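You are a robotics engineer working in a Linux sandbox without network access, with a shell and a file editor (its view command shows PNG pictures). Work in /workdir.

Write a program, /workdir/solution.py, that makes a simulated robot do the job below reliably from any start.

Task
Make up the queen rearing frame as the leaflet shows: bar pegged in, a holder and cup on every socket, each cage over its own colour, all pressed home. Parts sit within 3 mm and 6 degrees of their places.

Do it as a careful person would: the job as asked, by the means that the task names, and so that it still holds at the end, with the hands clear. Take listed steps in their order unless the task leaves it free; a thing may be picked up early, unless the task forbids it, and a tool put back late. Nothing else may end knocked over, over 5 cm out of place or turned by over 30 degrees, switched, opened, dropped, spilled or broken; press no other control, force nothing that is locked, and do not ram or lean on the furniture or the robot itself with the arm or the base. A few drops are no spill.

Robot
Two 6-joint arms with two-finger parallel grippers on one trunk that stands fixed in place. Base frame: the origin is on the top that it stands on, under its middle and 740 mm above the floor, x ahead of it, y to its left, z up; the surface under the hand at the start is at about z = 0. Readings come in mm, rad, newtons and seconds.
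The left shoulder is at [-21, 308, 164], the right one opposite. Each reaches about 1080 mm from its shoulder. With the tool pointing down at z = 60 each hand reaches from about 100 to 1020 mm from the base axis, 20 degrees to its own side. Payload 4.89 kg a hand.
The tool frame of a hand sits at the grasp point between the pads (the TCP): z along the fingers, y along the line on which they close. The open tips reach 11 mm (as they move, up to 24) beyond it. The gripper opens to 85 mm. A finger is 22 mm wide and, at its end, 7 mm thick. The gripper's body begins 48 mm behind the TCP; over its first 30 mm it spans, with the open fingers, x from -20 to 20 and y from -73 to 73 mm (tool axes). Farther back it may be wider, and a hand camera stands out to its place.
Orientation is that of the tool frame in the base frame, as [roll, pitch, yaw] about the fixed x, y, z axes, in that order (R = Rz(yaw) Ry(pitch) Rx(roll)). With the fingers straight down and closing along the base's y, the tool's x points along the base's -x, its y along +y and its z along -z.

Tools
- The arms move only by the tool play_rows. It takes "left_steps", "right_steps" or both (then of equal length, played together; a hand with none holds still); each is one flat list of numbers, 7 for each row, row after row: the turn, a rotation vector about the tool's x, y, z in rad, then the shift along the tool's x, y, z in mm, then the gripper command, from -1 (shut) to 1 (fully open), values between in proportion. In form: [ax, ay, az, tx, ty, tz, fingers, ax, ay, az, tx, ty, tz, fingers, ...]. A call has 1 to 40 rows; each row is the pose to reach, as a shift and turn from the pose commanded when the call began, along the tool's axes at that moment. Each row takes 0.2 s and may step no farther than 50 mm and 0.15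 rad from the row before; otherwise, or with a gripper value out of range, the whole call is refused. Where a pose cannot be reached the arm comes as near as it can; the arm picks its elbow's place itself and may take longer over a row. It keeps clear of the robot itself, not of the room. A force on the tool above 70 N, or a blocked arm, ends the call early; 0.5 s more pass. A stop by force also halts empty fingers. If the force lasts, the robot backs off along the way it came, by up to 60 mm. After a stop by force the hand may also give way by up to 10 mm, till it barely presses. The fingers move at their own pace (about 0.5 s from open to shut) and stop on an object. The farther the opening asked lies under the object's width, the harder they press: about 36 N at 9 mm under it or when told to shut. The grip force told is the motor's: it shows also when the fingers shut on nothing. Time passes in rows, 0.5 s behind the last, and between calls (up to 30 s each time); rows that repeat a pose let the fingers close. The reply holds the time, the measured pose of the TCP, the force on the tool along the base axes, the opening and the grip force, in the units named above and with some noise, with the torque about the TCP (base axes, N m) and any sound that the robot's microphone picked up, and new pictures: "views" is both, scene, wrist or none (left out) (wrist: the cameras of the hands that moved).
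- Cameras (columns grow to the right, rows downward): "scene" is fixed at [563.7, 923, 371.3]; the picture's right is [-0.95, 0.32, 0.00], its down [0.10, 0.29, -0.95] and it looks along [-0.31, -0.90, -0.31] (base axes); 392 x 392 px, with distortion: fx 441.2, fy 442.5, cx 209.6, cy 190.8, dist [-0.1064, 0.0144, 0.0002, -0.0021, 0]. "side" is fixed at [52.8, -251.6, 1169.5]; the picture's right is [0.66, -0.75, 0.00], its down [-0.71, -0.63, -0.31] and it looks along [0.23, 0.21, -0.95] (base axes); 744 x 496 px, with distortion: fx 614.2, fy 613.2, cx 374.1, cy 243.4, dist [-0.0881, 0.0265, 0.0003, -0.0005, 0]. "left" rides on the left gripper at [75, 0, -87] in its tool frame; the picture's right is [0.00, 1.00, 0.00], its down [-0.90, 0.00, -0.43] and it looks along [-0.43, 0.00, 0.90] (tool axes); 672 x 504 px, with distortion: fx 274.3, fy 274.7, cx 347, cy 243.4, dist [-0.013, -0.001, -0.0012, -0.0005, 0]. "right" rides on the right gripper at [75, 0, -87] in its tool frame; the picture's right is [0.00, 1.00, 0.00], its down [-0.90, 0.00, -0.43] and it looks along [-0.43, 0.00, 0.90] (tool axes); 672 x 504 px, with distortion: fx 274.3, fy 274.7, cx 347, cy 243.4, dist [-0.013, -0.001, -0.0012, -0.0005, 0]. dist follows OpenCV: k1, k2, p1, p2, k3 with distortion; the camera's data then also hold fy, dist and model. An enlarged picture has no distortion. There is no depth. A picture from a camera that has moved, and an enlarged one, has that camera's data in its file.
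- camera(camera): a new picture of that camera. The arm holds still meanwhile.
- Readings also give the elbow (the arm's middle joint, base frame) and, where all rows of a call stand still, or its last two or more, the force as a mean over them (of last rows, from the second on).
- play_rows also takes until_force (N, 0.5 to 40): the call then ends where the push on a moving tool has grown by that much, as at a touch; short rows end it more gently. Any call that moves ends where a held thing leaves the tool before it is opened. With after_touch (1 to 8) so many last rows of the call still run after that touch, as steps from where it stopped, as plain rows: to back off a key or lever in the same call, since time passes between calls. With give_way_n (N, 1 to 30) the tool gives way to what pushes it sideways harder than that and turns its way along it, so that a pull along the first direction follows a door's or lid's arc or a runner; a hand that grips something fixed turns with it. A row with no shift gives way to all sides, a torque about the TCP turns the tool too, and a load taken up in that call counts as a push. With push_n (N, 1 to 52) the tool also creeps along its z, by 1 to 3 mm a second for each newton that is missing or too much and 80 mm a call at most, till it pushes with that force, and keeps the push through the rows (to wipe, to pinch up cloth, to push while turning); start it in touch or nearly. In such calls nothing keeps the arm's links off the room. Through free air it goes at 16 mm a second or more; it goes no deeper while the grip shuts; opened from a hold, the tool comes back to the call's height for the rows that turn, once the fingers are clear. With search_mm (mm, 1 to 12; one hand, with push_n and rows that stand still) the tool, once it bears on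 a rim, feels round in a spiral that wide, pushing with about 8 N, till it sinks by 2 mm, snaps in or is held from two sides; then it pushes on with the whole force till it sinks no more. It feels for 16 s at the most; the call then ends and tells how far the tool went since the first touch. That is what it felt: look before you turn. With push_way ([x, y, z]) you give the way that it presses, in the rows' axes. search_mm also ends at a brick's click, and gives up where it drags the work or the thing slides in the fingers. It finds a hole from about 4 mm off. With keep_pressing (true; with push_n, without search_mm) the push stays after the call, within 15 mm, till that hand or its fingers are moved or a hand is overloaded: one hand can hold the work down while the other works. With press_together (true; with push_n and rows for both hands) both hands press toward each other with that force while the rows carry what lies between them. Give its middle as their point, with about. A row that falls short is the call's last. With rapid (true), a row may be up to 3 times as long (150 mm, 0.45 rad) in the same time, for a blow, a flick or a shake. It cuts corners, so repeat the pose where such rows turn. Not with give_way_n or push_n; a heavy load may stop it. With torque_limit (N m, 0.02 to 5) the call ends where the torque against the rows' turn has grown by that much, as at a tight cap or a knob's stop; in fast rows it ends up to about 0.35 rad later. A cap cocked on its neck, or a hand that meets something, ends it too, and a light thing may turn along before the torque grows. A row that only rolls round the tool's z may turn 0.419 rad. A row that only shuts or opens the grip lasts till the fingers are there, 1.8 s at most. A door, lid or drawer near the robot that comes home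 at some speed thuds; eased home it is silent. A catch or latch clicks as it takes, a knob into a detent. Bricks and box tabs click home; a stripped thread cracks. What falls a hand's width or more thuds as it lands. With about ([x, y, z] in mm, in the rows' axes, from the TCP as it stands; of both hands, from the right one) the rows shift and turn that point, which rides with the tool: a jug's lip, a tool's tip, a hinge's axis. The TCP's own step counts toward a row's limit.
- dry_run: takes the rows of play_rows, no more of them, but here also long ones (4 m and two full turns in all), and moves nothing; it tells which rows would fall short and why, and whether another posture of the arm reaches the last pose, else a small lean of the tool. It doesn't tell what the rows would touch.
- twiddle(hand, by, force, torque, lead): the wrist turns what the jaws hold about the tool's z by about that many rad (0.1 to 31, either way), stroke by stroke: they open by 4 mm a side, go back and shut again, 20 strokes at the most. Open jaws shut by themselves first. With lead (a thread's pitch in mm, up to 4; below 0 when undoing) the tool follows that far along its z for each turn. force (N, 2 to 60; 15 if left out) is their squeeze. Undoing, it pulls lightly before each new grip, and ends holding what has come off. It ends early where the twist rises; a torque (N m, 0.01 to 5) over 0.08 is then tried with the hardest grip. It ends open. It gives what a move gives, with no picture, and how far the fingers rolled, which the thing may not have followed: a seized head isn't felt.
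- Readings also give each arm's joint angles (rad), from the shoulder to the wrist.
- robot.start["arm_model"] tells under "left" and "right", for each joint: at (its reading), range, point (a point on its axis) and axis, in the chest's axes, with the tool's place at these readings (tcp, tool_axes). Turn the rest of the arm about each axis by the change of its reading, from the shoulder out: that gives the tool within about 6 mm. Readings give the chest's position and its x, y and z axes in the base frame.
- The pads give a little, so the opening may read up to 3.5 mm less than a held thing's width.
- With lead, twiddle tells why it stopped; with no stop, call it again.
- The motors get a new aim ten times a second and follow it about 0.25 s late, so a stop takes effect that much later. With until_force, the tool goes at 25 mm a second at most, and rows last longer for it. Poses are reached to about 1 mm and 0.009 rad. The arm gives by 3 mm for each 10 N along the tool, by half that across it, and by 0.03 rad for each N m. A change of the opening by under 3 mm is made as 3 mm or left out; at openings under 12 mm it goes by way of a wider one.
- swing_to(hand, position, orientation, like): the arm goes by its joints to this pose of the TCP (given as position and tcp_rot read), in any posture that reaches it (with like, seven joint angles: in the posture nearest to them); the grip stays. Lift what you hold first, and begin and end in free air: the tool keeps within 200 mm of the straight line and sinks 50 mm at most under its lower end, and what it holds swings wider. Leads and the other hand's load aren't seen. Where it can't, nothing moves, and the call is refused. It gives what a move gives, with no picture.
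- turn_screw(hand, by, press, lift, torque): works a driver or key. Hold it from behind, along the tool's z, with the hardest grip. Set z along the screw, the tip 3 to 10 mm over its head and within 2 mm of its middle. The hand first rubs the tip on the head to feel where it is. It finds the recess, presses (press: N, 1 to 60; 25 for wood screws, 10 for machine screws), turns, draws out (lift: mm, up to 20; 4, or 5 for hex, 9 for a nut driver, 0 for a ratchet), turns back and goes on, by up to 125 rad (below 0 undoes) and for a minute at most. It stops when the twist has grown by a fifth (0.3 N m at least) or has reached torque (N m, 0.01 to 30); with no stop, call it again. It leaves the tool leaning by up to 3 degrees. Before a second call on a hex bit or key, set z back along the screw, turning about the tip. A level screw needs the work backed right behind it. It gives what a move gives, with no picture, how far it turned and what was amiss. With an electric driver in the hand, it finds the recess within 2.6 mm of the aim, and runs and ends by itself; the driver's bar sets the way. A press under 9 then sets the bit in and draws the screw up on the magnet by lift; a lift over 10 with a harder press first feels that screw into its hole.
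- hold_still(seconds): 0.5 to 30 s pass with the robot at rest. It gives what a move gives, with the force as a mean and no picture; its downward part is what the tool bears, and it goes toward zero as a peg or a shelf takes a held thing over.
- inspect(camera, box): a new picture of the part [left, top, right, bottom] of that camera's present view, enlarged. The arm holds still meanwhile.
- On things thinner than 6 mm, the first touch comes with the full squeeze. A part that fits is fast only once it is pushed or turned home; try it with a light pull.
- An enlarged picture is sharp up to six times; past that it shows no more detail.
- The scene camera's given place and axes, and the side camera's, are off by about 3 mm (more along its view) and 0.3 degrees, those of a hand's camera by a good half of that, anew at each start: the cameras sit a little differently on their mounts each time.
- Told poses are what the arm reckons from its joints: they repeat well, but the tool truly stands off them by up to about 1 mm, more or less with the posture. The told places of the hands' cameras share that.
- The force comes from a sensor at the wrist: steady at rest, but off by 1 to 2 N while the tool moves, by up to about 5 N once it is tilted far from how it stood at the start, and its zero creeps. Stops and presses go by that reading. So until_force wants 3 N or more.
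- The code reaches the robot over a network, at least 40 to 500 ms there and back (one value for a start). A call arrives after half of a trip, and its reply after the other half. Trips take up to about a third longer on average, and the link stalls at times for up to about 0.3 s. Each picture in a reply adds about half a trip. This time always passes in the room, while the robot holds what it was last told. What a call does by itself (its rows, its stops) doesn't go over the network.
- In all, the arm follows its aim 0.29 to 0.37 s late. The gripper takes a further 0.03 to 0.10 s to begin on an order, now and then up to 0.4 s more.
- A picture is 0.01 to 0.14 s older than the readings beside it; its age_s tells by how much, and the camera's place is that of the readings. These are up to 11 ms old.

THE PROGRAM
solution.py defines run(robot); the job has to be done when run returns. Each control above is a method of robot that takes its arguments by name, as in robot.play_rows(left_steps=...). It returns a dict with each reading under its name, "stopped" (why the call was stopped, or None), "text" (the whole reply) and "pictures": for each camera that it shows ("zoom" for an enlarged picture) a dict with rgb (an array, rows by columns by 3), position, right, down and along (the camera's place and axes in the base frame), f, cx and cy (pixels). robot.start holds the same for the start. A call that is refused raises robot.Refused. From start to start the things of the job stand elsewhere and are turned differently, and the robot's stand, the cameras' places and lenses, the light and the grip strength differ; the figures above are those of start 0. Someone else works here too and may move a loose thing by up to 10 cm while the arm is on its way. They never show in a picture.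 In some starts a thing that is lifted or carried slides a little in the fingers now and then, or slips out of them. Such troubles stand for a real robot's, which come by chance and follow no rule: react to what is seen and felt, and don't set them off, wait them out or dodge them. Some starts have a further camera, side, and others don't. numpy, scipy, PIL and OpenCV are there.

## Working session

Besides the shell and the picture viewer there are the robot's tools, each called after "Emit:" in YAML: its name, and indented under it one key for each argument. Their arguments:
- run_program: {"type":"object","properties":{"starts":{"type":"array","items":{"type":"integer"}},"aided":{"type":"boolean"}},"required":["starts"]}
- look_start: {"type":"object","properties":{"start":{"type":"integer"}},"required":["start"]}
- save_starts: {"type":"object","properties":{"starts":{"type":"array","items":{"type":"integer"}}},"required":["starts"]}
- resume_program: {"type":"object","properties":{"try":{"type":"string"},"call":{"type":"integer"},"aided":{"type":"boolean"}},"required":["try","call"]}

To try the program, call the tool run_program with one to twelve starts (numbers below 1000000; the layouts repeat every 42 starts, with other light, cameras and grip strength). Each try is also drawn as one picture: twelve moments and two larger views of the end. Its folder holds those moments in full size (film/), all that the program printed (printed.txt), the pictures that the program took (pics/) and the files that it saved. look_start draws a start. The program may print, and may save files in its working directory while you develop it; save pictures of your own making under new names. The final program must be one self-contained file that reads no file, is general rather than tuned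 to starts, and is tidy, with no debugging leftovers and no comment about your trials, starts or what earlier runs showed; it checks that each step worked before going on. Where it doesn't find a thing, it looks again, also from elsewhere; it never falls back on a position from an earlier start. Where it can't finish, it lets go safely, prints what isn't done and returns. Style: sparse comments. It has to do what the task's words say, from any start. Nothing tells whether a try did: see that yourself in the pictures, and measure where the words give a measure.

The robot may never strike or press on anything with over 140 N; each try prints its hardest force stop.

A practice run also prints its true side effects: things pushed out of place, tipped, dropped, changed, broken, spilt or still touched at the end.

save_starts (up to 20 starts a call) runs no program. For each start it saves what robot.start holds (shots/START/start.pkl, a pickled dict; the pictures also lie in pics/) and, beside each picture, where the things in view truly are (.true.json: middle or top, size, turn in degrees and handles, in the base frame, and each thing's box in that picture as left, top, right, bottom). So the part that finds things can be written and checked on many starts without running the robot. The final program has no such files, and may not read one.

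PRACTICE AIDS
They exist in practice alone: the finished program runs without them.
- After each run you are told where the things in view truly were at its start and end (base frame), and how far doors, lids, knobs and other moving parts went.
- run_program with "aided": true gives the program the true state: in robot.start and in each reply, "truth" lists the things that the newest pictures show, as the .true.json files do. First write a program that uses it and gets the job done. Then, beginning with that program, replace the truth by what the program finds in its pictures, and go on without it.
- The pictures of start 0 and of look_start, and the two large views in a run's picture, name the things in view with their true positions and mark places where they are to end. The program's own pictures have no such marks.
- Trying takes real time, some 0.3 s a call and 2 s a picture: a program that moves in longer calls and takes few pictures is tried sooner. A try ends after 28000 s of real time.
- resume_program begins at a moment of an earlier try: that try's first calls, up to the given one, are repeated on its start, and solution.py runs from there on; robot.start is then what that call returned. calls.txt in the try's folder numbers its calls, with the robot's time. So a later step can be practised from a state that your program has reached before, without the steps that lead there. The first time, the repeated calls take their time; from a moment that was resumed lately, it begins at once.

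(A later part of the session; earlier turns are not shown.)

```bash
cd /workdir; cat src/50_hand.py src/55_plan.py
```

```text
STIFFNESS = 2.4  # N for each mm that the arm is aimed into something


class Setback(Exception):
    """A step did not work; the job looks again and goes on from what it finds."""


class FrameLost(Setback):
    pass


class PartLost(Setback):
    def __init__(self, part, why="is not where it was"):
        super().__init__(f"the {part} {why}")
        self.part = part


class Hand:
    """One arm: its readings, its moves and its camera."""

    def __init__(self, robot, name, scene):
        self.robot, self.name, self.scene, self.other = robot, name, scene, None
        self.limb = Limb(robot.start["arm_model"][name], vec(*robot.start["chest position"]))
        self.side = self.limb.mirror[1, 1]
        self.read(robot.start)
        self.opening = round(self.width)
        self.lens = robot.camera(camera=name)["pictures"][name]
        self.camera = inverse(self.T) @ View(self.lens).told
        self.mount = np.eye(4)
        self.held = self.hold = self.grasp = None
        self.snapped, self.barred = False, []
        self.foot = carry(self.limb.mirror, self.limb.shoulder)[:2]
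        scene.feet.append(self.foot)
        self.home = self.limb.joints(pose((340, 640 * self.side, 330), DOWN))

    def call(self, control, **arguments):
        try:
            reply = getattr(self.robot, control)(**arguments)
        except self.robot.Refused as refusal:
            raise Setback(f"refused: {refusal}") from None
        self.snapped |= "snap" in str(reply.get("heard"))
        return reply

    def read(self, reply):
        get = lambda key: reply[f"{self.name}_{key}"]
        self.T = pose(get("position"), Rotation.from_euler("xyz", get("tcp_rot")).as_matrix())
        self.q = np.array(get("joint angles"))[JOINTS]
        self.width = get("width")
        self.force = vec(*reply.get(f"{self.name}_mean force", get("force")))

    def play(self, poses, opening=None, **options):
        """Goes through the poses. Tells why the robot stopped early, if it did."""
        self.opening = self.opening if opening is None else opening
        while poses:
            n = next((i for i, T in enumerate(poses) if i == 40 or apart(self.T, T)[1] > 2.9), len(poses))
            back, fingers = inverse(self.T), np.clip(self.opening / 42.5 - 1, -1, 1)
            steps = [float(v) for T in poses[:n] for v in (*rotvec(back @ T), *(back @ T)[:3, 3], fingers)]
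            reply = self.call("play_rows", **{f"{self.name}_steps": steps}, **options)
            self.read(reply)
            self.other.read(reply)
            if self.held and self.width < self.grasp.width - 2.5:
                raise Setback(f"the {self.held} is not in the fingers")
            if reply["stopped"]:
                log("      stopped:", reply["stopped"][:70], self.T[:3, 3], self.force)
                return reply["stopped"]
            if n < len(poses) and apart(self.T, poses[n - 1])[0] > 4:
                return "it fell short"
            poses = poses[n:]
        return None

    def steps(self, goal, pace=40.0, start=None):
        start = self.T if start is None else start
        way, angle = apart(start, goal)
        n = int(max(way / pace, angle / min(0.12, pace / 150))) + 1
        return [blend(start, goal, (i + 1) / n) for i in range(n)]

    def line(self, goal, pace=40.0, **options):
        return self.play(self.steps(goal, pace) + [goal], **options)

    def approach(self, goal, pace=5.0):
        """Goes straight to a pose close to other things, and stops at a touch."""
        touched = self.line(goal, pace, until_force=7)
        for _ in range(2):
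            way, angle = apart(self.T, goal)
            if way < (2 if touched else 5) and (way > 0.35 or angle > 0.004):
                self.line(goal, 5)
        if apart(self.T, goal)[0] > 2:
            log("      short", goal[:3, 3], self.T[:3, 3], self.q, self.force)
            self.bar(goal)
            raise Setback(f"the {self.name} hand {'met something' if touched else 'fell short'}")

    def rest(self, opening=None):
        self.play([self.T] * 3, opening)
        return self.force

    def nudge(self, by):
        return self.play([shifted(self.T, by * share) for share in (0.5, 1, 1, 1)])

    def push(self, way, reach, limit, zero, step=3.0):
        """Pushes on till the tool has gone reach, bears limit N or has felt a snap, yielding sideways; then eases off.

        zero is the force in free air. Gives where the tool stood under the load, and that load.
        """
        start, stopped = self.T[:3, 3], False
        for _ in range(30):
            force, place = self.force - zero, self.T[:3, 3]
            left, load = reach - (place - start) @ way, -force @ way
            log("      push", round(left, 1), force, self.width, "SNAP" * self.snapped)
            if stopped or left < 0.3 or load > limit or self.snapped and load > 8:
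                break
            on = min(step, max(1.0, (limit - load) / STIFFNESS + 0.5 + (load < 1) * step), left + 0.3 + 0.3 * max(load, 0))
            stopped = self.nudge(on * way + 0.15 * (force + load * way))
        if norm(force) > 2:
            self.nudge(0.85 * force / STIFFNESS if load > 5 else 0.2 * force)
        return place, load

    def posture(self, T):
        """The joint angles for a tool pose, or None if it is out of reach or like one that the arm has failed to reach."""
        q = self.limb.joints(T)
        return None if q is None or any(np.abs(q - bad).max() < 0.15 for bad in self.barred) else q

    def bar(self, T):
        self.barred += [q for q in [self.limb.joints(T)] if q is not None]

    def arm_room(self, q, T, obstacles, other=None):
        """The room left round the arm and the body of the hand."""
        upper, fore, wrist = self.limb.balls(q)
        hand = placed(T, BODY_BALLS)
        outer = np.vstack([wrist + (0, 0, 0, 9), hand, placed(T, FINGER_ZONE)])
        theirs = self.other.bulk(tuple(self.other.home if other is None else other))
        return min(obstacles.room(hand), obstacles.room(np.vstack([fore, wrist])) - 15, gap(outer, upper) - 16,
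                   gap(hand, fore) - 15, gap(np.vstack([upper, fore, outer]), theirs) - 15)

    @functools.lru_cache(8)
    def bulk(self, q):
        T = self.limb.tool(q)
        return np.vstack(self.limb.balls(q) + [placed(T, BODY_BALLS), placed(T, grid((0,), (-45, 45), (-40, 0), 35))])

    def travel_room(self, q, obstacles, other=None):
        T = self.limb.tool(q)
        tips = placed(T, finger_balls(round(self.opening))[::3])
        if self.held:
            tips = np.vstack([tips, placed(T @ self.hold, self.held.balls())])
        return min(self.arm_room(q, T, obstacles, other) + 8, obstacles.room(tips), tips[:, 2].min() - 25)

    def postures(self, a, b):
        return np.linspace(a, b, 2 + int(np.abs(b - a).max() / 0.03))

    def route(self, goal, extra, clearance):
        """Postures that lead to the posture goal, clear of everything, by way of some usual and some extra stops."""
        obstacles, ends = self.scene.obstacles(without=[self.held]), [self.q, goal]
        stops = [shifted(self.limb.tool(q), rise * Z) for q in ends for rise in (50, 120, 220)]
        stops += [pose((x, y * self.side, 330), turn(yaw * Z) @ DOWN)
                  for x, y in ((450, 0), (450, 300), (400, 550)) for yaw in (-2.2, 0, 2.2)]
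        nodes = ends + [q for q in map(self.posture, stops) if q is not None]
        scatter = np.random.default_rng(0).normal(0, 0.3, (extra, 6))
        nodes += [q for q in scatter + np.resize(ends, (extra, 6))
                  if self.limb.joints(self.limb.tool(q)) is not None and self.travel_room(q, obstacles, self.other.q) > clearance]
        spare = [self.travel_room(q, obstacles, self.other.q) for q in ends]

        def free(a, b):
            for q in self.postures(a, b)[2::3]:
                need = min([clearance] + [s - 2 + 1.4 * clearance * np.abs(q - e).max() for s, e in zip(spare, ends)])
                if self.travel_room(q, obstacles, self.other.q) < need:
                    return False
            return True

        cost = lambda a, b: 0.1 + norm((a - b) * (2, 2, 1.5, 1, 1, 0.7))
        queue, reached = [(0.0, 0.0, [0])], set()
        while queue:
            _, gone, path = heapq.heappop(queue)
            here = nodes[path[-1]]
            if path[-1] in reached or len(path) > 1 and not free(nodes[path[-2]], here):
                continue
            if path[-1] == 1:
                return [nodes[i] for i in path]
            reached.add(path[-1])
            for i, q in enumerate(nodes):
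                if i not in reached:
                    heapq.heappush(queue, (gone + cost(here, q) + cost(q, goal), gone + cost(here, q), path + [i]))
        return None

    def set_fingers(self, opening):
        """Opens or shuts the empty fingers, higher up if they have no room for that here."""
        if opening == self.opening:
            return
        sweep = np.vstack([finger_balls(round(width)) for width in np.linspace(self.opening, opening, 6)])
        for _ in range(3):
            if self.scene.obstacles().room(placed(self.T, sweep)) < 9:
                log("      rise")
                self.line(shifted(self.T, 20 * upward(self.T)), 10)
        self.rest(opening)

    def travel(self, goal, opening=None):
        """Takes the tool to a pose in free air, by a planned way."""
        if opening is not None:
            self.set_fingers(opening)
        q = self.limb.joints(goal)
        route = q is not None and (self.route(q, 0, 18) or self.route(q, 60, 14) or self.route(q, 120, 8))
        if not route:
            self.bar(goal)
            raise Setback(f"no free way for the {self.name} arm")
        fine = [self.limb.tool(p) for a, b in zip(route, route[1:]) for p in self.postures(a, b)]
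        poses = [self.T]
        for T, after in zip(fine, fine[1:]):
            way, angle = apart(poses[-1], after)
            if way > 45 or angle > 0.135:
                poses.append(T)
        stopped = self.play(poses[1:] + self.steps(goal, start=poses[-1]) + [goal])
        if apart(self.T, goal)[0] > 1.5:
            self.rest()
        way, angle = apart(self.T, goal)
        if stopped or way > 5 or angle > 0.03:
            log("      short", goal[:3, 3], q, self.T[:3, 3], self.q, len(route))
            if not stopped:
                self.bar(goal)
            raise Setback(f"the {self.name} arm did not arrive: {stopped or 'it fell short'}")

    @property
    def parked(self):
        return np.abs(self.q - self.home).max() < 0.05

    def park(self):
        if not self.parked:
            self.travel(self.limb.tool(self.home))

    def view(self, point=None, span=0.0, box=None):
        """A picture that shows span mm round the point, or the given part of the camera's field, or all of it."""
        height, width = self.lens["rgb"].shape[:2]
        if point is not None:
            local = carry(inverse(self.T @ self.camera), point)
            half = np.clip(span / 2 * self.lens["f"] / local[2], width / 12, width / 2) * vec(1, height / width)
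            middle = vec(self.lens["cx"], self.lens["cy"]) + self.lens["f"] * local[:2] / local[2]
            middle = np.clip(middle, half, (width, height) - half)
            box = np.r_[middle - half, middle + half].clip(0, (width, height) * 2)
        if box is None:
            picture = self.call("camera", camera=self.name)["pictures"][self.name]
        else:
            picture = self.call("inspect", camera=self.name, box=[float(v) for v in box])["pictures"]["zoom"]
        robot = self.limb.balls(self.q)[:2] + [self.other.bulk(tuple(self.other.q)), rod((0, 0, 20), (-100, 0, 500), 48)]
        robot = np.vstack(robot + [rod((*foot, 0), (*foot, 140), 66) for foot in self.scene.feet])
        return View(picture, self.T, self.mount, [(hand_shape(self.width), self.T)], robot)

    def viewpoint(self, point, slant, azimuth=None, distance=185.0):
        """A tool pose from which the camera has a clear sight of the point, near to the wished slant and azimuth."""
        obstacles, options = self.scene.obstacles(without=[self.held]), []
        for a, less, lean, more in itertools.product(np.arange(-np.pi, np.pi, np.pi / 8), (0, 0.25, 0.5), (-0.2, -0.6, 0.15), (0, 45, 110)):
            off = abs(slant - less)
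            R = turn(a * Z) @ turn(-(off + lean) * Y) @ DOWN
            eye = point - (distance + more) * (np.sin(off) * heading(a) - np.cos(off) * Z)
            T = pose(eye - R @ self.camera[:3, 3], R)
            q = self.posture(T)
            if q is not None:
                wish = 0 if azimuth is None else 6 * abs(wrap(a - azimuth))
                options.append((norm((q - self.q) * (1, 1, 1, 1, 1, 0.6)) + wish + 10 * less + 2 * abs(lean + 0.2) + more / 25, T, q, eye))
        round_it = point + 12 * np.array([X, -X, Y, -Y, Z])
        hidden = lambda shape, P, eye: shape.hides(carry(inverse(P), round_it), carry(inverse(P), eye)).any()
        screens = [(shape, P) for shape, P in self.scene.fixed() if not hidden(shape, P, point + 200 * Z)]
        assembly, back = self.scene.assembly(), inverse(self.scene.frame)
        covered = lambda eye: point[2] < RAIL_TOP and assembly.hides(carry(back, [point]), carry(back, eye))[0]
        for _, T, q, eye in sorted(options, key=lambda option: option[0] + 20 * covered(option[3])):
            if not any(hidden(shape, P, eye) for shape, P in screens) and self.travel_room(q, obstacles) > 20:
                return T
        return None
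# Where the pads may take a part: the stretch along its axis, the best point and length of contact, and its width.
# Flat sides can also be taken on a line that lies higher than the axis by rise.
Grip = collections.namedtuple("Grip", "low high best enough width rise", defaults=[0])
GRIPS = {"bar": Grip(-70, 70, 0, 20, 20.0), "peg": Grip(41, 59, 52, 12, 14.0), "holder": Grip(6.8, 19.8, 14, 9, 16.0),
         "cup": Grip(7, 17, 12.5, 7, 11.6), "cage": Grip(0, 66, 48, 18, 23.5)}
STEMS = {"peg": Grip(8, 38, 30, 14, 6.0), "holder": Grip(1, 6.8, 4, 5, 10.0), "cup": Grip(1, 7, 4, 5, 8.0)}
PITCHES = np.radians([0, 15, 30, 38, 45, 52, 60, 75, 90, 105, 120, 135, 150, 165, 180])
ALL_ROUND = np.linspace(-np.pi, np.pi, 24, endpoint=False)
LEEWAY = 3.5  # how far each finger opens to let go


class Grasp:
    """A tool pose at a part, the part's pose in the tool, its width there and how far the fingers open beforehand."""

    def __init__(self, T, part_pose, width, opening, cost, short, cramped):
        self.T, self.hold, self.width, self.opening = T, inverse(T) @ part_pose, width, opening
        self.cost, self.short, self.up = cost, short, -T[:3, 2] if cramped else upward(T)


def upward(T):
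    """The steepest way up that keeps a part between the fingers."""
    return unit(Z - T[:3, 1] * T[2, 1])


def spins(kind):
    return {"bar": [0], "peg": ALL_ROUND[::6]}.get(kind, ALL_ROUND)


def grip_axes(part, for_moving):
    """Poses whose z is a line that the pads can take, with the fingers closing along y: (pose, grip, cost)."""
    T, grip = part.T, GRIPS[part.kind]
    if part.kind == "bar":
        grips = [(grip, 0)] + [(Grip(x - 12, x + 12, x, 20, 20.0, 7), 3 + abs(x) / 20) for x in SOCKETS[1:4]]
        ways = [(T @ pose((0, 0, 6), axes_along(X, -Y)), grip, cost) for grip, cost in grips]
        return ways + [(T @ pose((0, 0, 11), axes_along(X, way)), Grip(-8, 8, 0, 16, SOCKET_TOP, 3), 0) for way in (Z, -Z)] * for_moving
    if part.kind == "peg":
        grips = [(grip, 0), (grip._replace(rise=4), 4)] + [(STEMS["peg"], 3)] * for_moving
        return [(T @ pose(axes=turn(spin * Z)), grip, cost) for spin in spins("peg") for grip, cost in grips]
    A = pose(T[:3, 3], axes_along(T[:3, 2], np.cross(T[:3, 2], Z)))
    if abs(T[2, 2]) > 0.8:
        return [(A @ pose(axes=turn(spin * Z)), grip, 0) for spin in ALL_ROUND]
    ways = [(A @ pose(axes=turn(roll * Z)), grip, 6 * abs(roll)) for roll in (0, -0.17, 0.17, -0.35, 0.35)]
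    if for_moving:
        reach = RADIUS[part.kind] * 0.45
        ways.append((A @ pose((0, 0, LENGTH[part.kind] / 2), axes_along(-Y, Z)), Grip(-reach, reach, 0, 2 * reach, LENGTH[part.kind]), 1.5))
        ways += [(A, STEMS[part.kind], 5)] if part.kind in STEMS else []
    return ways


@functools.lru_cache(None)
def tip_places(grip, pitch):
    """Places of the fingertips at which the pads hold the line well, and the cost of each."""
    low, high, best, enough, _, rise = grip
    ahead, across = vec(-np.sin(pitch), 0, -np.cos(pitch)), vec(np.cos(pitch), 0, -np.sin(pitch))
    along = np.arange(max(low - 8, best - 50), min(high + 12, best + 50), max(1.5, (high - low) / 16))
    tips = np.array([(x, 0, z) for x in np.arange(-10, 9, 1.0) for z in along])
    line = np.arange(low + 0.25, high, 0.5)
    offsets = line[:, None] * Z - tips[:, None]
    depth, aside = -offsets @ ahead, np.abs(offsets @ across)
    held = (depth > 0.7) & (depth < 28) & (aside < 10.3)
    count = held.sum(1).clip(1)
    contact, middle, aside = count / 2, (held * line).sum(1) / count, (held * aside).sum(1) / count
    cost = 10 * (1 - contact / enough).clip(0) + 3 * np.abs(middle - best) / (high - low) * (1 + 3 * (low < -50)) + 0.05 * aside
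    cost += 0.5 * (5 - (held * depth).max(1)).clip(0) + 0.05 * ((held * depth).max(1) - 14).clip(0)
    keep = contact >= 0.55 * enough
    return tips[keep] + rise * X, cost[keep]


def tightness(room):
    return np.where(room < 0.7, np.inf, 2.5 * (2.2 - room).clip(0))


def finger_sweep(width, opening):
    return np.vstack([finger_balls(opening), finger_balls(width)[finger_balls(width)[:, 2] > tip_reach(width) - 8]])


class Planner:
    """Finds ways to take a part and to bring it to its seat, or else to a free place on the table."""

    def __init__(self, scene, part, allowance=0.0):
        self.scene, self.part, self.obstacles = scene, part, scene.obstacles(without=[part])
        self.assembly, self.picks, self.allowance = scene.assembly(), {}, allowance

    def finger_cost(self, T, width, opening, shifts=np.zeros((1, 3))):
        balls = placed(T, finger_sweep(width, opening))
        tips = balls[finger_sweep(width, opening)[:, 2] > tip_reach(width) - 8][::3]
        cost = tightness(self.obstacles.rooms(tips, shifts, 2.5) + self.allowance)
        free = np.isfinite(cost)
        if free.any():
            cost[free] = tightness(self.obstacles.rooms(balls, shifts[free], 2.5) + self.allowance)
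        return cost

    def seat_cost(self, seat, hold, width, shifts):
        """What the fingers' room at the seat costs for each shift of the hold, and how far short of home they must stop."""
        home, out = self.scene.frame @ seat.T, self.scene.frame[:3, :3] @ seat.out
        costs, shorts = [], []
        for spin, short in itertools.product(ALL_ROUND[::6] if seat.kind != "bar" else [0], (0, 2.0) if seat.kind in ("holder", "cup") else [0]):
            P = shifted(home @ pose(axes=turn(spin * Z)), short * out)
            if (P @ hold)[2, 2] < -0.3:
                costs.append(self.finger_cost(P @ hold, width, width + 2 * LEEWAY, shifts @ P[:3, :3].T) + short)
                shorts.append(short)
        return (np.min(costs, 0), np.take(shorts, np.argmin(costs, 0))) if costs else (np.full(len(shifts), np.inf),) * 2

    def grasps(self, seat=None):
        """The grasps for which the fingers have room, best first. With a seat, they must have room there too."""
        found, at_seat = [], {}
        cramped = min(norm(self.part.middle[:2] - foot) for foot in self.scene.feet) < 165
        for (A, grip, extra), pitch in itertools.product(grip_axes(self.part, seat is None), PITCHES):
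            width = grip.width
            T = A @ pose(axes=axes_along((-np.sin(pitch), 0, -np.cos(pitch)) * np.ones(3), Y)) @ pose(-tip_reach(width) * Z)
            tips, costs = tip_places(grip, pitch)
            tilt, shifts, shorts = between(T[:3, 2], -Z), tips @ A[:3, :3].T, np.zeros(len(tips))
            if tilt > 1.1 or not len(tips):
                continue
            spun = A if between(A[:3, 2], self.part.T[:3, 2]) < 0.1 else self.part.T
            if seat:
                if (grip, pitch) not in at_seat:
                    at_seat[grip, pitch] = self.seat_cost(seat, inverse(spun) @ T, width, shifts @ spun[:3, :3])
                costs, shorts = costs + at_seat[grip, pitch][0], at_seat[grip, pitch][1]
            if grip in STEMS.values():
                head = Obstacles([max(self.part.solids(), key=lambda solid: solid[1][0])])
                costs = costs + tightness(head.rooms(placed(T, finger_balls(width)), shifts, 2.5))
            usable = np.flatnonzero(np.isfinite(costs))
            for margin, toll in ((4.5, 0), (3.0, 0.8), (1.8, 2.5)) if len(usable) else ():
                total = costs[usable] + self.finger_cost(T, width, width + 2 * margin, shifts[usable])
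                i = usable[total.argmin()]
                if np.isfinite(total.min()):
                    cost = total.min() + toll + extra + 1.2 * tilt ** 2
                    found += [Grasp(shifted(T, shifts[i]) @ side, spun, width, width + 2 * margin, cost, shorts[i], cramped)
                              for side in (np.eye(4), FLIP)]
                    if total.min() < costs.min() + 0.8:
                        break
        return sorted(found, key=lambda grasp: grasp.cost)

    def arm_cost(self, hand, poses):
        """What it costs a hand to reach these poses, one after the other."""
        qs = [hand.posture(T) for T in poses]
        if any(q is None for q in qs) or np.ptp(qs, axis=0).max() > 1.5:
            return np.inf
        room = min(hand.arm_room(q, T, self.obstacles) for q, T in zip(qs, poses))
        return np.inf if room < 2 else 0.25 * max(12 - room, 0) + 0.5 * max(abs(qs[0][5]) - 2.4, 0) + 2 * max(abs(qs[0][4] - np.pi / 2) - 0.7, 0)

    def pick_cost(self, hand, grasp):
        if (hand, grasp) not in self.picks:
            cost = self.arm_cost(hand, [grasp.T, shifted(grasp.T, 75 * grasp.up)])
            self.picks[hand, grasp] = cost + norm(grasp.T[:2, 3] - hand.foot) / 600
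        return self.picks[hand, grasp]

    def placing(self, hand, hold, width, goal, out=Z, depth=0.0, floor=-np.inf):
        """The best tool pose that brings the held part to a goal, spun about its axis as need be, and its cost.

        Where the fingers would touch the floor first, the part is let go a little higher.
        """
        best, back, fingers = (np.inf, None), inverse(self.scene.frame), finger_sweep(width, width + 2 * LEEWAY)
        tools = [goal @ pose(axes=turn(spin * Z)) @ inverse(hold) for spin in spins(self.part.kind)]
        for T in sorted(tools, key=lambda T: T[2, 2]):
            drop = max(floor + 1.5 - (placed(T, fingers) @ (0, 0, 1, -1)).min(), 0)
            cost, T = 1.2 * between(T[:3, 2], -Z) ** 2 + 0.5 * drop, shifted(T, drop * Z)
            q = hand.posture(T) if T[2, 2] < -0.3 and drop < 9 and cost < best[0] else None
            if q is None:
                continue
            entry = shifted(T, (depth + 5) * out)
            cost += 0.1 * norm(q - hand.home) + self.finger_cost(T, width, width + 2 * LEEWAY, np.outer((0, depth / 2, depth), out)).max()
            cost += 2 * self.assembly.hides(carry(back, [goal[:3, 3] + (depth + 1) * out]), carry(back @ entry, hand.camera[:3, 3]))[0]
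            if cost < best[0]:
                best = min(best, (cost + self.arm_cost(hand, [T, entry, shifted(entry, 45 * Z)]), T), key=lambda option: option[0])
        return best

    def seating(self, hand, hold, grasp, seat):
        out = self.scene.frame[:3, :3] @ seat.out
        return self.placing(hand, hold, grasp.width, shifted(self.scene.frame @ seat.T, grasp.short * out), out, seat.depth - grasp.short)

    def pressing(self, hand, top):
        """A tool pose with the shut fingertips on this point."""
        tools = [pose(top + tip_reach(0) * Z, turn(yaw * Z) @ DOWN) for yaw in ALL_ROUND]
        tools = [(T, norm(q - hand.q)) for T in tools if (q := hand.posture(T)) is not None]
        for T, _ in sorted(tools, key=lambda tool: tool[1]):
            if self.obstacles.room(placed(T, finger_balls(0))) > 2 and self.arm_cost(hand, [T, shifted(T, 40 * Z)]) < 1:
                return T
        return None

    def cheapest(self, hands, grasps, delivery):
        """The least cost of picking and delivering, with the hand and the grasp for that."""
        least, best, known = np.inf, (None, None), {}
        for grasp, hand in itertools.product(grasps, hands):
            if grasp.cost + 1.2 > least:
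                break
            cost, key = grasp.cost + self.pick_cost(hand, grasp), (hand, *np.round(grasp.hold[:3, 2:], 1).flat)
            if cost < least:
                if key not in known:
                    known[key] = delivery(hand, grasp)[0]
                if cost + known[key] < least:
                    least, best = cost + known[key], (hand, grasp)
        return least, *best

    def direct(self, hands, seat):
        """The cost, hand and grasp of bringing the part straight to its seat."""
        return self.cheapest(hands, self.grasps(seat), lambda hand, grasp: self.seating(hand, grasp.hold, grasp, seat))

    def taking(self, hands, seat=None):
        """The cost, hand and grasp of just taking hold of the part, which may be in its seat."""
        return self.cheapest(hands, self.grasps(seat), lambda *_: (0, None))

    def free_spots(self):
        """A few level places with room round them, best first. The bar is only turned over where it lies."""
        scene, found = self.scene, []
        if self.part.kind == "bar":
            return [self.part.middle - 10 * Z + by * self.part.T[:3, 2] for by in (0, 20, -20) if self.part.T[2, 2] < 0.7]
        spots = [carry(scene.bench, (x, y, 0)) for x in range(-180, 121, 20) for y in range(-460, 461, 20)]
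        spots = [p * (1, 1, 0) + scene.level(p) * Z for p in spots if all(scene.level(p + 35 * d) == scene.level(p) for d in (X, -X, Y, -Y))]
        spots.sort(key=lambda p: 0.3 * norm(p - self.part.middle) + abs(min(norm(p[:2] - foot) for foot in scene.feet) - 440) + 2 * max(250 - p[0], 0))
        for radius, p in itertools.product((110, 60), spots):
            if all(norm(p - other) > 90 for other in found) and self.obstacles.room(np.array([[*p + (radius + 1) * Z, radius]])) > 0.9:
                found.append(p)
        return found[:4]

    def resting_goals(self, spot):
        """Poses to leave the part in at a spot. A bar on its side is rolled so far that it falls upright."""
        kind, now = self.part.kind, self.part.T[:3, :3]
        if kind == "bar":
            return [shifted(laid(kind, turn(roll * np.cross(now[:, 2], Z)) @ now), spot) for roll in (1.0, 0.85)]
        homeward = bearing(min((foot - spot[:2] for foot in self.scene.feet), key=norm))
        turns = np.array([0, 1, -1, 4, 3, -3, 2, -2]) * np.pi / 4
        axes = [np.eye(3)] * (kind == "cup") + [axes_along(heading(homeward + by), heading(homeward + by + np.pi / 2)) for by in turns]
        axes += [turn(by * Z) @ now for by in turns[:3]]
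        return [shifted(laid(kind, R), spot) for R in axes]

    def staging(self, hands, seat):
        """The cost, hand and grasp of moving the part to where it is easier to take, and the tool's pose there."""
        grasps, before, best = self.grasps(), self.part.T, (np.inf, None, None, None)
        for spot in self.free_spots() if grasps else ():
            for goal in self.resting_goals(spot):
                laying = lambda hand, grasp: self.placing(hand, grasp.hold, grasp.width, goal, floor=spot[2])
                cost, hand, grasp = self.cheapest(hands, grasps, laying)
                if cost + 3 < best[0]:
                    self.part.T = goal
                    onward = min(Planner(self.scene, self.part).direct(hands, seat)[0], 30)
                    self.part.T = before
                    best = min(best, (cost + onward, hand, grasp, laying(hand, grasp)[1]), key=lambda plan: plan[0])
                    if onward < 7:
                        return best
        return best
```

```bash
cd /workdir; cat src/57_shove.py src/60_sight.py src/47_closeup.py
```

```text
Shove = collections.namedtuple("Shove", "hand T by of_frame")
SHOVE, RUN_UP, FRAME_LEASH = 30.0, 3.0, 42.0
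FRAME_BALLS = np.vstack([rod((x, -54, 7), (x, 54, 7), 6, 5) for x in (-119, -105, -91, 91, 105, 119)] +
                        [rod((-131, y, 19), (131, y, 19), 6, 5) for y in (-12.5, 12.5)])


class Shover:
    """Finds a push with the shut fingertips, on a part or on the frame, that frees a part which the fingers cannot take."""

    def __init__(self, scene, hands, attempt):
        self.scene, self.hands, self.attempt, self.chance = scene, hands, attempt, np.random.default_rng(attempt)

    def imagine(self, part, by, of_frame):
        """A planner for the part as things would stand after a shove."""
        scene = copy.copy(self.scene)
        moved = {p: Part(p.kind, shifted(p.T, by * (bool(p.seat) if of_frame else p is part))) for p in scene.parts}
        scene.frame, scene.parts = shifted(scene.frame, by * of_frame), list(moved.values())
        return Planner(scene, moved.get(part))

    def hand_for(self, planner, T, by):
        """A hand that has room to come down to a pose and to push on from there."""
        path = np.vstack([np.outer(np.linspace(0, 1, 7), by), np.outer((-15, -30, -50), T[:3, 2])])
        if planner.finger_cost(T, 0, 0, path).max() == np.inf:
            return None
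        return next((hand for hand in self.hands if planner.arm_cost(hand, [T, shifted(T, by), shifted(T, path[-1])]) < np.inf), None)

    def on_part(self, part):
        """Shoves on the part, along its freest ways, with the fingers as squarely behind it as there is room for."""
        planner, own = Planner(self.scene, part), Obstacles(part.solids())
        balls, low = placed(part.T, part.balls()) + (0, 0, 2, -2), carry(part.T, np.vstack(part.shape.hulls))[:, 2].min()
        rooms = lambda way: planner.obstacles.rooms(balls, np.outer(np.linspace(5, SHOVE, 6), way), 4)
        ways = map(heading, bearing(part.T[:3, 0]) + ALL_ROUND[6::12] if part.kind == "bar" else ALL_ROUND)
        for way in sorted(ways, key=lambda way: -rooms(way).sum()):
            reach = RUN_UP + 5 * np.argmin(np.r_[rooms(way) > -1, False])
            for wild in np.linspace(0, 2, 120).clip(0, 1) if reach > 10 else ():
                spin, aside, rise, *lean = self.chance.uniform(-1, 1, 5) * wild
                R = turn(0.5 * vec(*lean, 0)) @ axes_along(-Z, turn((spin + self.chance.integers(4)) * np.pi / 2 * Z) @ way)
                T = pose(part.middle + 14 * aside * np.cross(way, Z), R) @ pose(-tip_reach(0) * Z)
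                T = shifted(T, (low + 1.5 + 7 * abs(rise) - placed(T, finger_balls(0))[:, 2].min()) * Z)
                backs = np.outer(np.arange(0, 60, 2), -way)
                gaps = own.rooms(placed(T, finger_balls(0)), backs, RUN_UP)
                T = shifted(T, backs[np.argmax(gaps > RUN_UP - 1)])
                if gaps.min() < -2.5 and (hand := self.hand_for(planner, T, reach * way)):
                    yield Shove(hand, T, reach * way, False)
                    break

    def on_frame(self):
        """Shoves on the middle of the frame's sides and ends. In all, they leave it within FRAME_LEASH of its place."""
        scene, steps = self.scene, np.arange(0, 2 * FRAME_LEASH + 7, 3)
        others = scene.obstacles(without=[FRAME] + [part for part in scene.parts if part.seat])
        for axis, half in (Y, FRAME_HALF), (-Y, FRAME_HALF), (X, FRAME_END), (-X, FRAME_END):
            way = scene.frame[:3, :3] @ axis
            rooms = others.rooms(placed(scene.frame, FRAME_BALLS), np.outer(steps, way), 1)
            free = (rooms > rooms[0] - 0.7) & (norm(scene.frame_shoved + np.outer(steps, way), axis=1) < FRAME_LEASH + 4)
            reach = steps[np.argmin(free)] - 6
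            for aside, side in itertools.product((0, 25, -25) if half == FRAME_HALF else [0], (1, -1)) if reach > 10 else ():
                edge = carry(scene.frame, 15 * Z - (half + RUN_UP) * axis + aside * X)
                T = pose(edge, axes_along(0.3 * way - Z, side * np.cross(way, Z))) @ pose((-11 * side, 0, -tip_reach(0)))
                by = (reach + RUN_UP) * way
                if self.hand_for(Planner(scene, None), T, 0 * way) and (hand := self.hand_for(self.imagine(None, by, True), T, by)):
                    yield Shove(hand, T, by, True)
                    break

    def freeing(self, part):
        """A shove after which the part can be taken, or else one that gives it more room; None if there is none."""
        found, shoves = [], [self.on_part(part)]
        if gap(placed(self.scene.frame, FRAME_BALLS), placed(part.T, part.balls())) < 25:
            shoves.insert(self.attempt % 2, self.on_frame())
        for shove in itertools.chain(*shoves):
            after = self.imagine(part, shove.by - RUN_UP * unit(shove.by), shove.of_frame)
            if after.taking(self.hands)[0] < np.inf:
                return shove
            found.append((shove, after.obstacles.room(np.array([[*after.part.middle + 25 * Z, 0]])) - 5 * shove.of_frame))
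        return best_of(found)[0] if found else None
SURVEY = (470, 60, 0), (330, 90, -0.45), (400, 310, -0.45), (470, 310, 0), (470, 560, 0), (400, 560, -0.45)
# How the frame may have been pushed: along its length, and across at either end.
SHIFTS = vec((0, 1, 1), (0, 1, 0), (0, 0, 1), (1, 0, 0), (0.7, 0.7, 0.7), (-0.7, 0.7, 0.7))


class Sight:
    """Looks at the table with the hands' cameras, and keeps the scene up to date."""

    def __init__(self, scene, hands):
        self.scene, self.hands, self.surveys, self.blanks = scene, hands, 0, []

    def look(self, point, slant, span, azimuth=None, distance=185.0, hands=None):
        """A picture of the point from free air, by whichever hand gets there; None if neither does."""
        hands = hands or sorted(self.hands, key=lambda hand: norm(point[:2] - hand.foot) + 120 * hand.parked)
        for hand in (hand for hand in hands for _ in range(2) if not hand.held):
            hand.set_fingers(85)
            T = hand.viewpoint(point, slant, azimuth, distance)
            if T is not None:
                try:
                    hand.other.park()
                    hand.travel(T)
                    return hand.view(point, span)
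                except Setback as trouble:
                    log("   look failed", trouble)
        log("   no look at", point)
        return None

    def sweep(self):
        """Pictures of the whole table, from other places each time, with the hand that took each."""
        shift, yaw = vec(*((0, 0, 0), (-40, -70, -30), (-90, 50, 0))[self.surveys % 3]), (0, -1.4, 1.4)[self.surveys % 3]
        self.surveys += 1
        for hand in self.hands:
            hand.other.park()
            for x, y, lean in SURVEY:
                try:
                    place = (vec(x, y, 310) + shift) * (1, hand.side, 1)
                    hand.travel(pose(place, turn(yaw * hand.side * Z) @ turn(-lean * Y) @ DOWN), 85)
                except Setback as trouble:
                    log("   survey pose failed", x, y, trouble)
                    continue
                height, width = hand.lens["rgb"].shape[:2]
                yield hand, hand.view()
                yield hand, hand.view(box=(0.22 * width, 0, 0.82 * width, 0.6 * height))

    def survey(self):
        """Finds the bench, the frame and every loose part."""
        scene, taken = self.scene, list(self.sweep())
        views, first, self.blanks = [view for _, view in taken], scene.frame is None, []
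        if scene.bench is None:
            scene.find_bench(views[::2])
        if scene.bench is None:
            raise Setback("the mats are not to be seen")
        overview = Overview(scene, views)
        T, share = overview.find_frame()
        log("survey: frame", T[:3, 3], share)
        if share < SURE:
            raise Setback("the frame is not to be seen")
        scene.move_frame(T)
        if first:
            try:
                for hand in sorted(self.hands, key=lambda hand: hand.parked):
                    self.calibrate(hand)
            except Setback:
                scene.frame = None
                raise
            for hand, view in taken:
                view.remount(hand.mount)
        else:
            self.check_frame()
        for mat, T in scene.mats.items():
            scene.fit_mat(mat, [T], views)
        self.take_stock(overview)

    def calibrate(self, hand):
        """Finds the camera's true place on the hand, and the frame's, from pictures of the posts."""
        scene = self.scene
        F = scene.frame if scene.frame[1, 0] * hand.side > 0 else scene.frame @ FLIP
        looks = (-1, 0, 1.57), (-1, 0.6, np.pi), (1, 0.6, 0.5), (1, 0, -1.57), (1, 0.6, -1.2), (1, 0.6, np.pi)
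        views = [self.look(carry(F, (end * HOLE_X, 0, 60)), slant, 120, bearing(F[:3, 0]) + azimuth, hands=[hand])
                 for end, slant, azimuth in looks]
        views = [view for view in views if view]
        (F, mount), share = best_of(calibrate(FRAME, F, views, pose(by)) for by in (0 * X, 3 * X, -3 * X, 3 * Y, -3 * Y))
        log("calibrate", hand.name, len(views), F[:3, 3], mount[:3, 3], share)
        if share < 0.5 or len(views) < 4:
            raise Setback(f"the {hand.name} camera's pictures of the frame do not agree")
        hand.mount = mount
        for view in views:
            view.remount(mount)
        F = max(F, F @ FLIP, key=lambda T: edge_share(SLOT_EDGES, T, views))
        log("   slots", edge_share(SLOT_EDGES, F, views), edge_share(SLOT_EDGES, F @ FLIP, views))
        scene.move_frame(pose(F[:3, 3] * (1, 1, 0), turn(bearing(F[:3, 0]) * Z)))

    def fit_frame(self, views, kinds, spread):
        """The frame's pose as these pictures show it. It is first sought within about spread of where it was."""
        shape, frame = self.scene.assembly(*kinds), self.scene.frame
        slack = lambda size: slack_of([size * X, size * Y, 0.5 * Z], [size / 150 * Z])
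        starts = [0 * X] + [spread * way for way in (X, -X, Y, -Y)] * (spread > 2)
        fits = [fit_edges(shape, frame @ pose(by), views, slack(spread), max(spread, 1.5), frame) for by in starts]
        T, share = max(fits, key=lambda fit: fit[1] - 0.01 * apart(fit[0], frame)[0])
        for size in (2.5, 5, 8, 12, 4):
            if share < 0.6:
                starts = [T @ pose((x, (a + b) / 2, 0), turn((a - b) / 2 / HOLE_X * Z)) for x, a, b in size * np.vstack([SHIFTS, -SHIFTS])]
                found = best_of(fit_edges(shape, start, views, slack(3), 2.0) for start in starts)
                log("      frame wide", size, round(share, 2), found[0][:3, 3] - frame[:3, 3], found[1])
                T, share = found if found[1] > share + 0.05 else (T, share)
        log("    frame", T[:3, 3] - frame[:3, 3], round(wrap(bearing(T[:3, 0]) - bearing(frame[:3, 0])) * 57.3, 2), round(share, 2))
        if share < 0.5:
            raise FrameLost("the frame is not where it was")
        self.scene.move_frame(shifted(T, -T[2, 3] * Z))
        return T

    def check_frame(self):
        ends = carry(self.scene.frame, [(-HOLE_X, 0, 60), (HOLE_X, 0, 60)])
        views = [self.look(end, 0.3, 160) for end in ends]
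        self.fit_frame([view for view in views if view], ["frame"], 4.0)

    def take_stock(self, overview):
        """Makes out the things in the overview that are not known yet."""
        scene = self.scene
        if not any(part.kind == "bar" for part in scene.parts):
            T, share = overview.find_bar()
            log("bar", T[:3, 3], T[:3, 2], share)
            if share > SURE:
                scene.parts.append(bar := Part("bar", T))
                views = [view for slant in (0, 0.6) if (view := self.look(bar.middle, slant, 320, bearing(T[:3, 1]), 260))]
                bar.T = fit_bar(T, views or overview.showing(T))[0]
                log("bar", bar.T[:3, 3], bar.T[:3, 2])
        scene.patches = [patch for patch in overview.patches() if not any(patch.is_like(blank) for blank in self.blanks)]
        while scene.patches:
            hand = min(self.hands, key=lambda hand: hand.parked)
            self.make_out(min(scene.patches, key=lambda patch: norm(patch.middle - hand.T[:3, 3]) - 2 * hand.side * patch.middle[1]))
        keep(scene)

    def make_out(self, patch):
        scene = self.scene
        views = [self.look(patch.middle, slant, 140) for slant in (0, 0.6)]
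        scene.patches.remove(patch)
        closeup = Closeup(scene, [view for view in views if view], patch.middle)
        within = 12 + 0.3 * norm(patch.points - patch.middle, axis=1).max()
        kinds, least = TINTS[patch.tint]
        fits = []
        for rise in (0, 6, 12, 19, 26) if closeup.views else ():
            found = [(kind, *closeup.make_out(kind, patch.tint, patch.middle, within, rise)) for kind in kinds]
            fits += [fit for fit in found if rise == 0 or fit[2] > 0.5]
            if not 0.05 < max(fit[2] for fit in fits) < 0.55:
                break
        log("  patch", patch.tint, patch.middle[:2].round(), len(patch.points), [(f[0], round(float(f[2]), 2), round(float(f[3]), 2)) for f in fits])
        fits = [(share * np.sqrt(area), kind, T) for kind, T, share, cover, area in fits if share > SURE and cover > 0.3]
        if fits:
            _, kind, T = max(fits, key=lambda fit: fit[0])
            part = Part(kind, T, patch.tint if kind == "cage" else None)
            log("     ->", part, part.middle, T[:3, 2])
            balls = placed(T, part.balls())
            for other in scene.loose():
                if other.kind != "bar" and norm(balls[:, :3] - other.middle, axis=1).min() < RADIUS[kind] + 2:
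                    scene.forget(other)
            scene.parts.append(part)
            rest = patch.points[norm(patch.points[:, None, :2] - balls[:, :2], axis=2).min(1) > RADIUS[kind] + 6]
            if len(rest) * Overview.CELL ** 2 > least:
                scene.patches.append(Patch(patch.tint, rest))
        else:
            self.blanks.append(patch)

    def rescan(self, point):
        """Takes stock anew round a point."""
        view = self.look(point * (1, 1, 0), 0, 340, distance=290)
        if view:
            ground = self.scene.ground(view)
            in_sight = lambda point: view.shows(point[None], 40)[0] and ground[tuple(view.project(point)[0].astype(int)[::-1])]
            for part in self.scene.loose():
                if in_sight(part.middle) and fit_part(part.kind, part.T, [view], shift=(1, 1, 0.5), angle=0.03)[1] < SURE:
                    log("   gone", part, part.middle)
                    self.scene.forget(part)
            self.take_stock(Overview(self.scene, [view, min(self.hands, key=lambda hand: hand.parked).view()]))

    def follow(self, hand, part, least):
        """Corrects a loose part's pose from the hand that hovers over it. Gives how far it has moved."""
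        kind, before = part.kind, part.T
        views = [hand.view(part.middle, LENGTH.get(kind, 220) + 35)]
        slack = slack_of([2 * X, 2 * Y, 0.3 * Z], [0.08 * Z, 0.01 * X, 0.01 * Y])
        T, share = fit_edges(part.shape, before, views, slack, 1.5)
        if share < 0.65:
            starts = [shifted(before, way * heading(a)) for way in (2.5, 6) for a in np.arange(8) * np.pi / 4]
            T, share = best_of([(T, share + 0.01)] + [fit_edges(part.shape, S, views, slack, 2.0) for S in starts])
        log("    follow", carry(T, (0, 0, 10)) - carry(before, (0, 0, 10)), round(apart(T, before)[1] * 57.3, 1), round(share, 2))
        if share < least:
            raise PartLost(part)
        part.T = T
        return norm(ends(kind, T) - ends(kind, before), axis=1).max()

    def in_hand(self, hand, view):
        """Corrects the held part's pose in the fingers. Gives how far it has slid."""
        part, T, across = hand.held, hand.T @ hand.hold, hand.T[:3, 1]
        view, down = view.behind(self.scene.assembly(), self.scene.frame), -upward(hand.T)
        pivot = carry(inverse(hand.hold), (0, 0, tip_reach(hand.width) - 6))
        tight = slack_of([down, 0.5 * np.cross(across, down), 0.3 * across], [0.03 * across])
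        S, share = fit_edges(part.shape, T, [view], tight, 1.5, pivot=pivot)
        log("    in hand", carry(inverse(hand.T), carry(S, pivot)) - carry(hand.hold, pivot), round(rotvec(S @ inverse(T)) @ across * 57.3, 1), share)
        if share < 0.62:
            showing = lambda P: len(view.edges(part.shape, P)[0]) + 1
            angles = np.arange(-2, 3) * 0.15 if share < CERTAIN else (0, 0.15, -0.15)
            starts = [turned(shifted(T, drop * down), angle * across, carry(T, pivot)) for drop in (0, 3, 6, 10) for angle in angles]
            fits = [fit_edges(part.shape, P, [view], tight * vec(4, 1, 1, 4)[:, None], 2.0, pivot=pivot) for P in starts]
            likely = lambda P: abs((carry(P, pivot) - carry(T, pivot)) @ np.cross(across, down)) < 1.2 + 5 * apart(P, T)[1]
            S, share = best_of([(S, share + 0.1)] + [(P, found * min(showing(P) / showing(T), 1)) for P, found in fits if likely(P)])
            log("       wide", carry(inverse(hand.T), carry(S, pivot)) - carry(hand.hold, pivot), round(rotvec(S @ inverse(T)) @ across * 57.3, 1), share)
        if share < CERTAIN:
            raise Setback(f"the {part} has moved in the fingers")
        hand.hold = inverse(hand.T) @ S
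        return norm(ends(part.kind, S) - ends(part.kind, T), axis=1).max()

    def frame_past(self, hand, view, kinds, spread, wide):
        """The frame's pose as it shows past the held part; a wide picture is added if asked for or needed."""
        views = [view] + ([hand.view()] if wide else [])
        try:
            return self.fit_frame([view.behind(hand.held.shape, hand.T @ hand.hold) for view in views], kinds, spread)
        except FrameLost:
            if wide:
                raise
            return self.frame_past(hand, view, kinds, spread, True)

    def stands(self, seat, views, frame):
        """The pose of the seat's part in these pictures, reckoned from home (z is the way out), or None if it is not seen there."""
        home = frame @ seat.T
        x, y, out = home[:3, :3].T
        slack = slack_of([3 * out, 0.7 * x, 0.7 * y], [0.03 * x, 0.03 * y] + [0.15 * out] * (seat.kind == "peg"))
        depths, spins = (np.arange(0, 16, 2.5), np.arange(-2, 4) * np.pi / 12) if seat.kind == "peg" else ((0, 2.5, 5, 8), [0])
        starts = [home @ pose(depth * Z, turn(spin * Z)) for depth in depths for spin in spins]
        views = [view.behind(self.scene.assembly(without=seat), frame) for view in views]
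        T, share = best_of(fit_edges(SHAPES[seat.kind], start, views, slack, 1.5) for start in starts)
        off = inverse(home) @ T
        log("    stands", off[:3, 3], rotvec(off) * 57.3, round(share, 2))
        return off if share > CERTAIN and norm(off[:2, 3]) < 2.5 and between(off[:3, 2], Z) < 0.12 else None
def laid(kind, axes):
    """The pose of a part with these axes that has its middle over the origin and its lowest point at z = 0."""
    return pose(-axes[:, 2] * (1, 1, 0) * LENGTH.get(kind, 0) / 2 - (np.vstack(SHAPES[kind].hulls) @ axes[2]).min() * Z, axes)


def resting_poses(kind):
    """The ways that a part may lie or stand."""
    tilts = {"peg": (90, 72), "holder": (0, 50, 70, 90, 112, 180), "cup": (0, 70, 90, 180), "cage": (0, 79, 90, 101, 180)}[kind]
    for tilt in np.radians(tilts):
        for yaw in np.linspace(0, 2 * np.pi, 36 if LENGTH[kind] > 30 else 20, endpoint=False) if np.sin(tilt) > 0.1 else [0]:
            yield laid(kind, turn(yaw * Z) @ turn(tilt * Y))


def ends(kind, T):
    return carry(T, [(-132, 0, 0), (132, 0, 0)] if kind == "bar" else [(0, 0, 0), (0, 0, LENGTH[kind])])


def part_slack(kind, T, shift, angle):
    turns = [angle * T[:3, 0], angle * T[:3, 1]] + ([angle * T[:3, 2]] if kind in ("peg", "bar") else [])
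    return slack_of(np.eye(3) * shift, turns)


def fit_part(kind, T, views, start=1.5, shift=(3, 3, 2), angle=0.15):
    return fit_edges(SHAPES[kind], T, views, part_slack(kind, T, shift, angle), start)


class Closeup:
    """Pictures of one spot, in which small parts are made out by their colour and their edges."""

    def __init__(self, scene, views, point, span=150):
        self.scene, self.z = scene, scene.level(point) + 9.0
        self.chart = Chart(point[:2] - span / 2, point[:2] + span / 2, 0.7)
        self.views, self.layers, self.open = [], [], []
        for view in views:
            layers, mask = scene.layers(self.chart, view, self.z, scene.known())
            if layers:
                self.views.append(view)
                self.layers.append(layers)
                self.open.append(self.chart.warp(view, mask.astype("f4"), self.z) > 0.98)

    def shadow(self, view, shape, T):
        hulls = [hull - view.eye for hull in hulls_of(shape, T)]
        return self.chart.footprint([view.eye + hull * (self.z - view.eye[2]) / hull[:, 2:] for hull in hulls])

    def evidence(self, kind, tint):
        """For each picture, how much each cell speaks for such a part (1) or against it (-1)."""
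        size = 7 if kind == "cage" else 3
        tint = "cream" if kind == "holder" else tint
        return [(2 * cv2.morphologyEx(layers[tint], cv2.MORPH_CLOSE, np.ones((size, size))) - 1) * shown
                for layers, shown in zip(self.layers, self.open)]

    def cover(self, kind, T, evidence):
        """The evidence inside a part's outline: its mean, and its sum in mm2 for each picture."""
        cells = np.concatenate([e[self.shadow(view, SHAPES[kind], T)] for view, e in zip(self.views, evidence)])
        return cells.sum() / max(len(cells), 1), cells.sum() * self.chart.cell ** 2 / len(evidence)

    def guesses(self, kind, evidence, near, within, rise):
        x, y = self.chart.offsets(near)
        allowed, guesses = np.hypot(x, y) < within, []
        centre = np.array(self.chart.shape) // 2
        for level in {rise + self.scene.level(near + (within + 8) * step) for step in (0 * X, X, -X, Y, -Y)}:
            for rest in resting_poses(kind):
                T, score = shifted(rest, self.chart.place(centre, level)), 0
                for view, e in zip(self.views, evidence):
                    shadow = self.shadow(view, SHAPES[kind], T)
                    cells = np.vstack([np.argwhere(shadow), centre])
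                    (i, j), (k, m) = cells.min(0), cells.max(0) + 1
                    anchor = int(centre[1] - j), int(centre[0] - i)
                    score = score + cv2.filter2D(e, -1, shadow[i:k, j:m].astype("f4"), anchor=anchor, borderType=cv2.BORDER_CONSTANT)
                best = np.unravel_index(np.where(allowed, score, -1e9).argmax(), score.shape)
                guesses.append((score[best], shifted(rest, self.chart.place(best, level))))
        return sorted(guesses, key=lambda guess: -guess[0])

    def make_out(self, kind, tint, near, within, rise):
        """The likeliest pose of such a part near this point and rise over the ground, with the share of its edges found and its cover."""
        evidence = self.evidence(kind, tint)
        guesses, starts = self.guesses(kind, evidence, near, within + rise / 2, rise), []
        for score, T in guesses:
            if score > 0.6 * guesses[0][0] > 0 and len(starts) < 10 and all(
                    norm(ends(kind, T) - ends(kind, S), axis=1).max() > 5 for S in starts):
                starts.append(T)
        best = None, 0.0, 0.0, 0.0
        for _ in range(2):
            fits = [fit_part(kind, T, self.views, 2.0) for T in starts]
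            fits = [best] + [(T, share, *self.cover(kind, T, evidence)) for T, share in fits]
            T, share, *_ = best = max(fits, key=lambda fit: fit[1] * np.sqrt(max(fit[3], 0)))
            if not 0.2 < share < 0.6:
                break
            middle = ends(kind, T).mean(0)
            starts = [turned(shifted(T, by * Z), lean * np.cross(T[:3, 2], Z) / LENGTH[kind], middle) for by in (-2, 2) for lean in (-6, 0, 6)]
        return best
```

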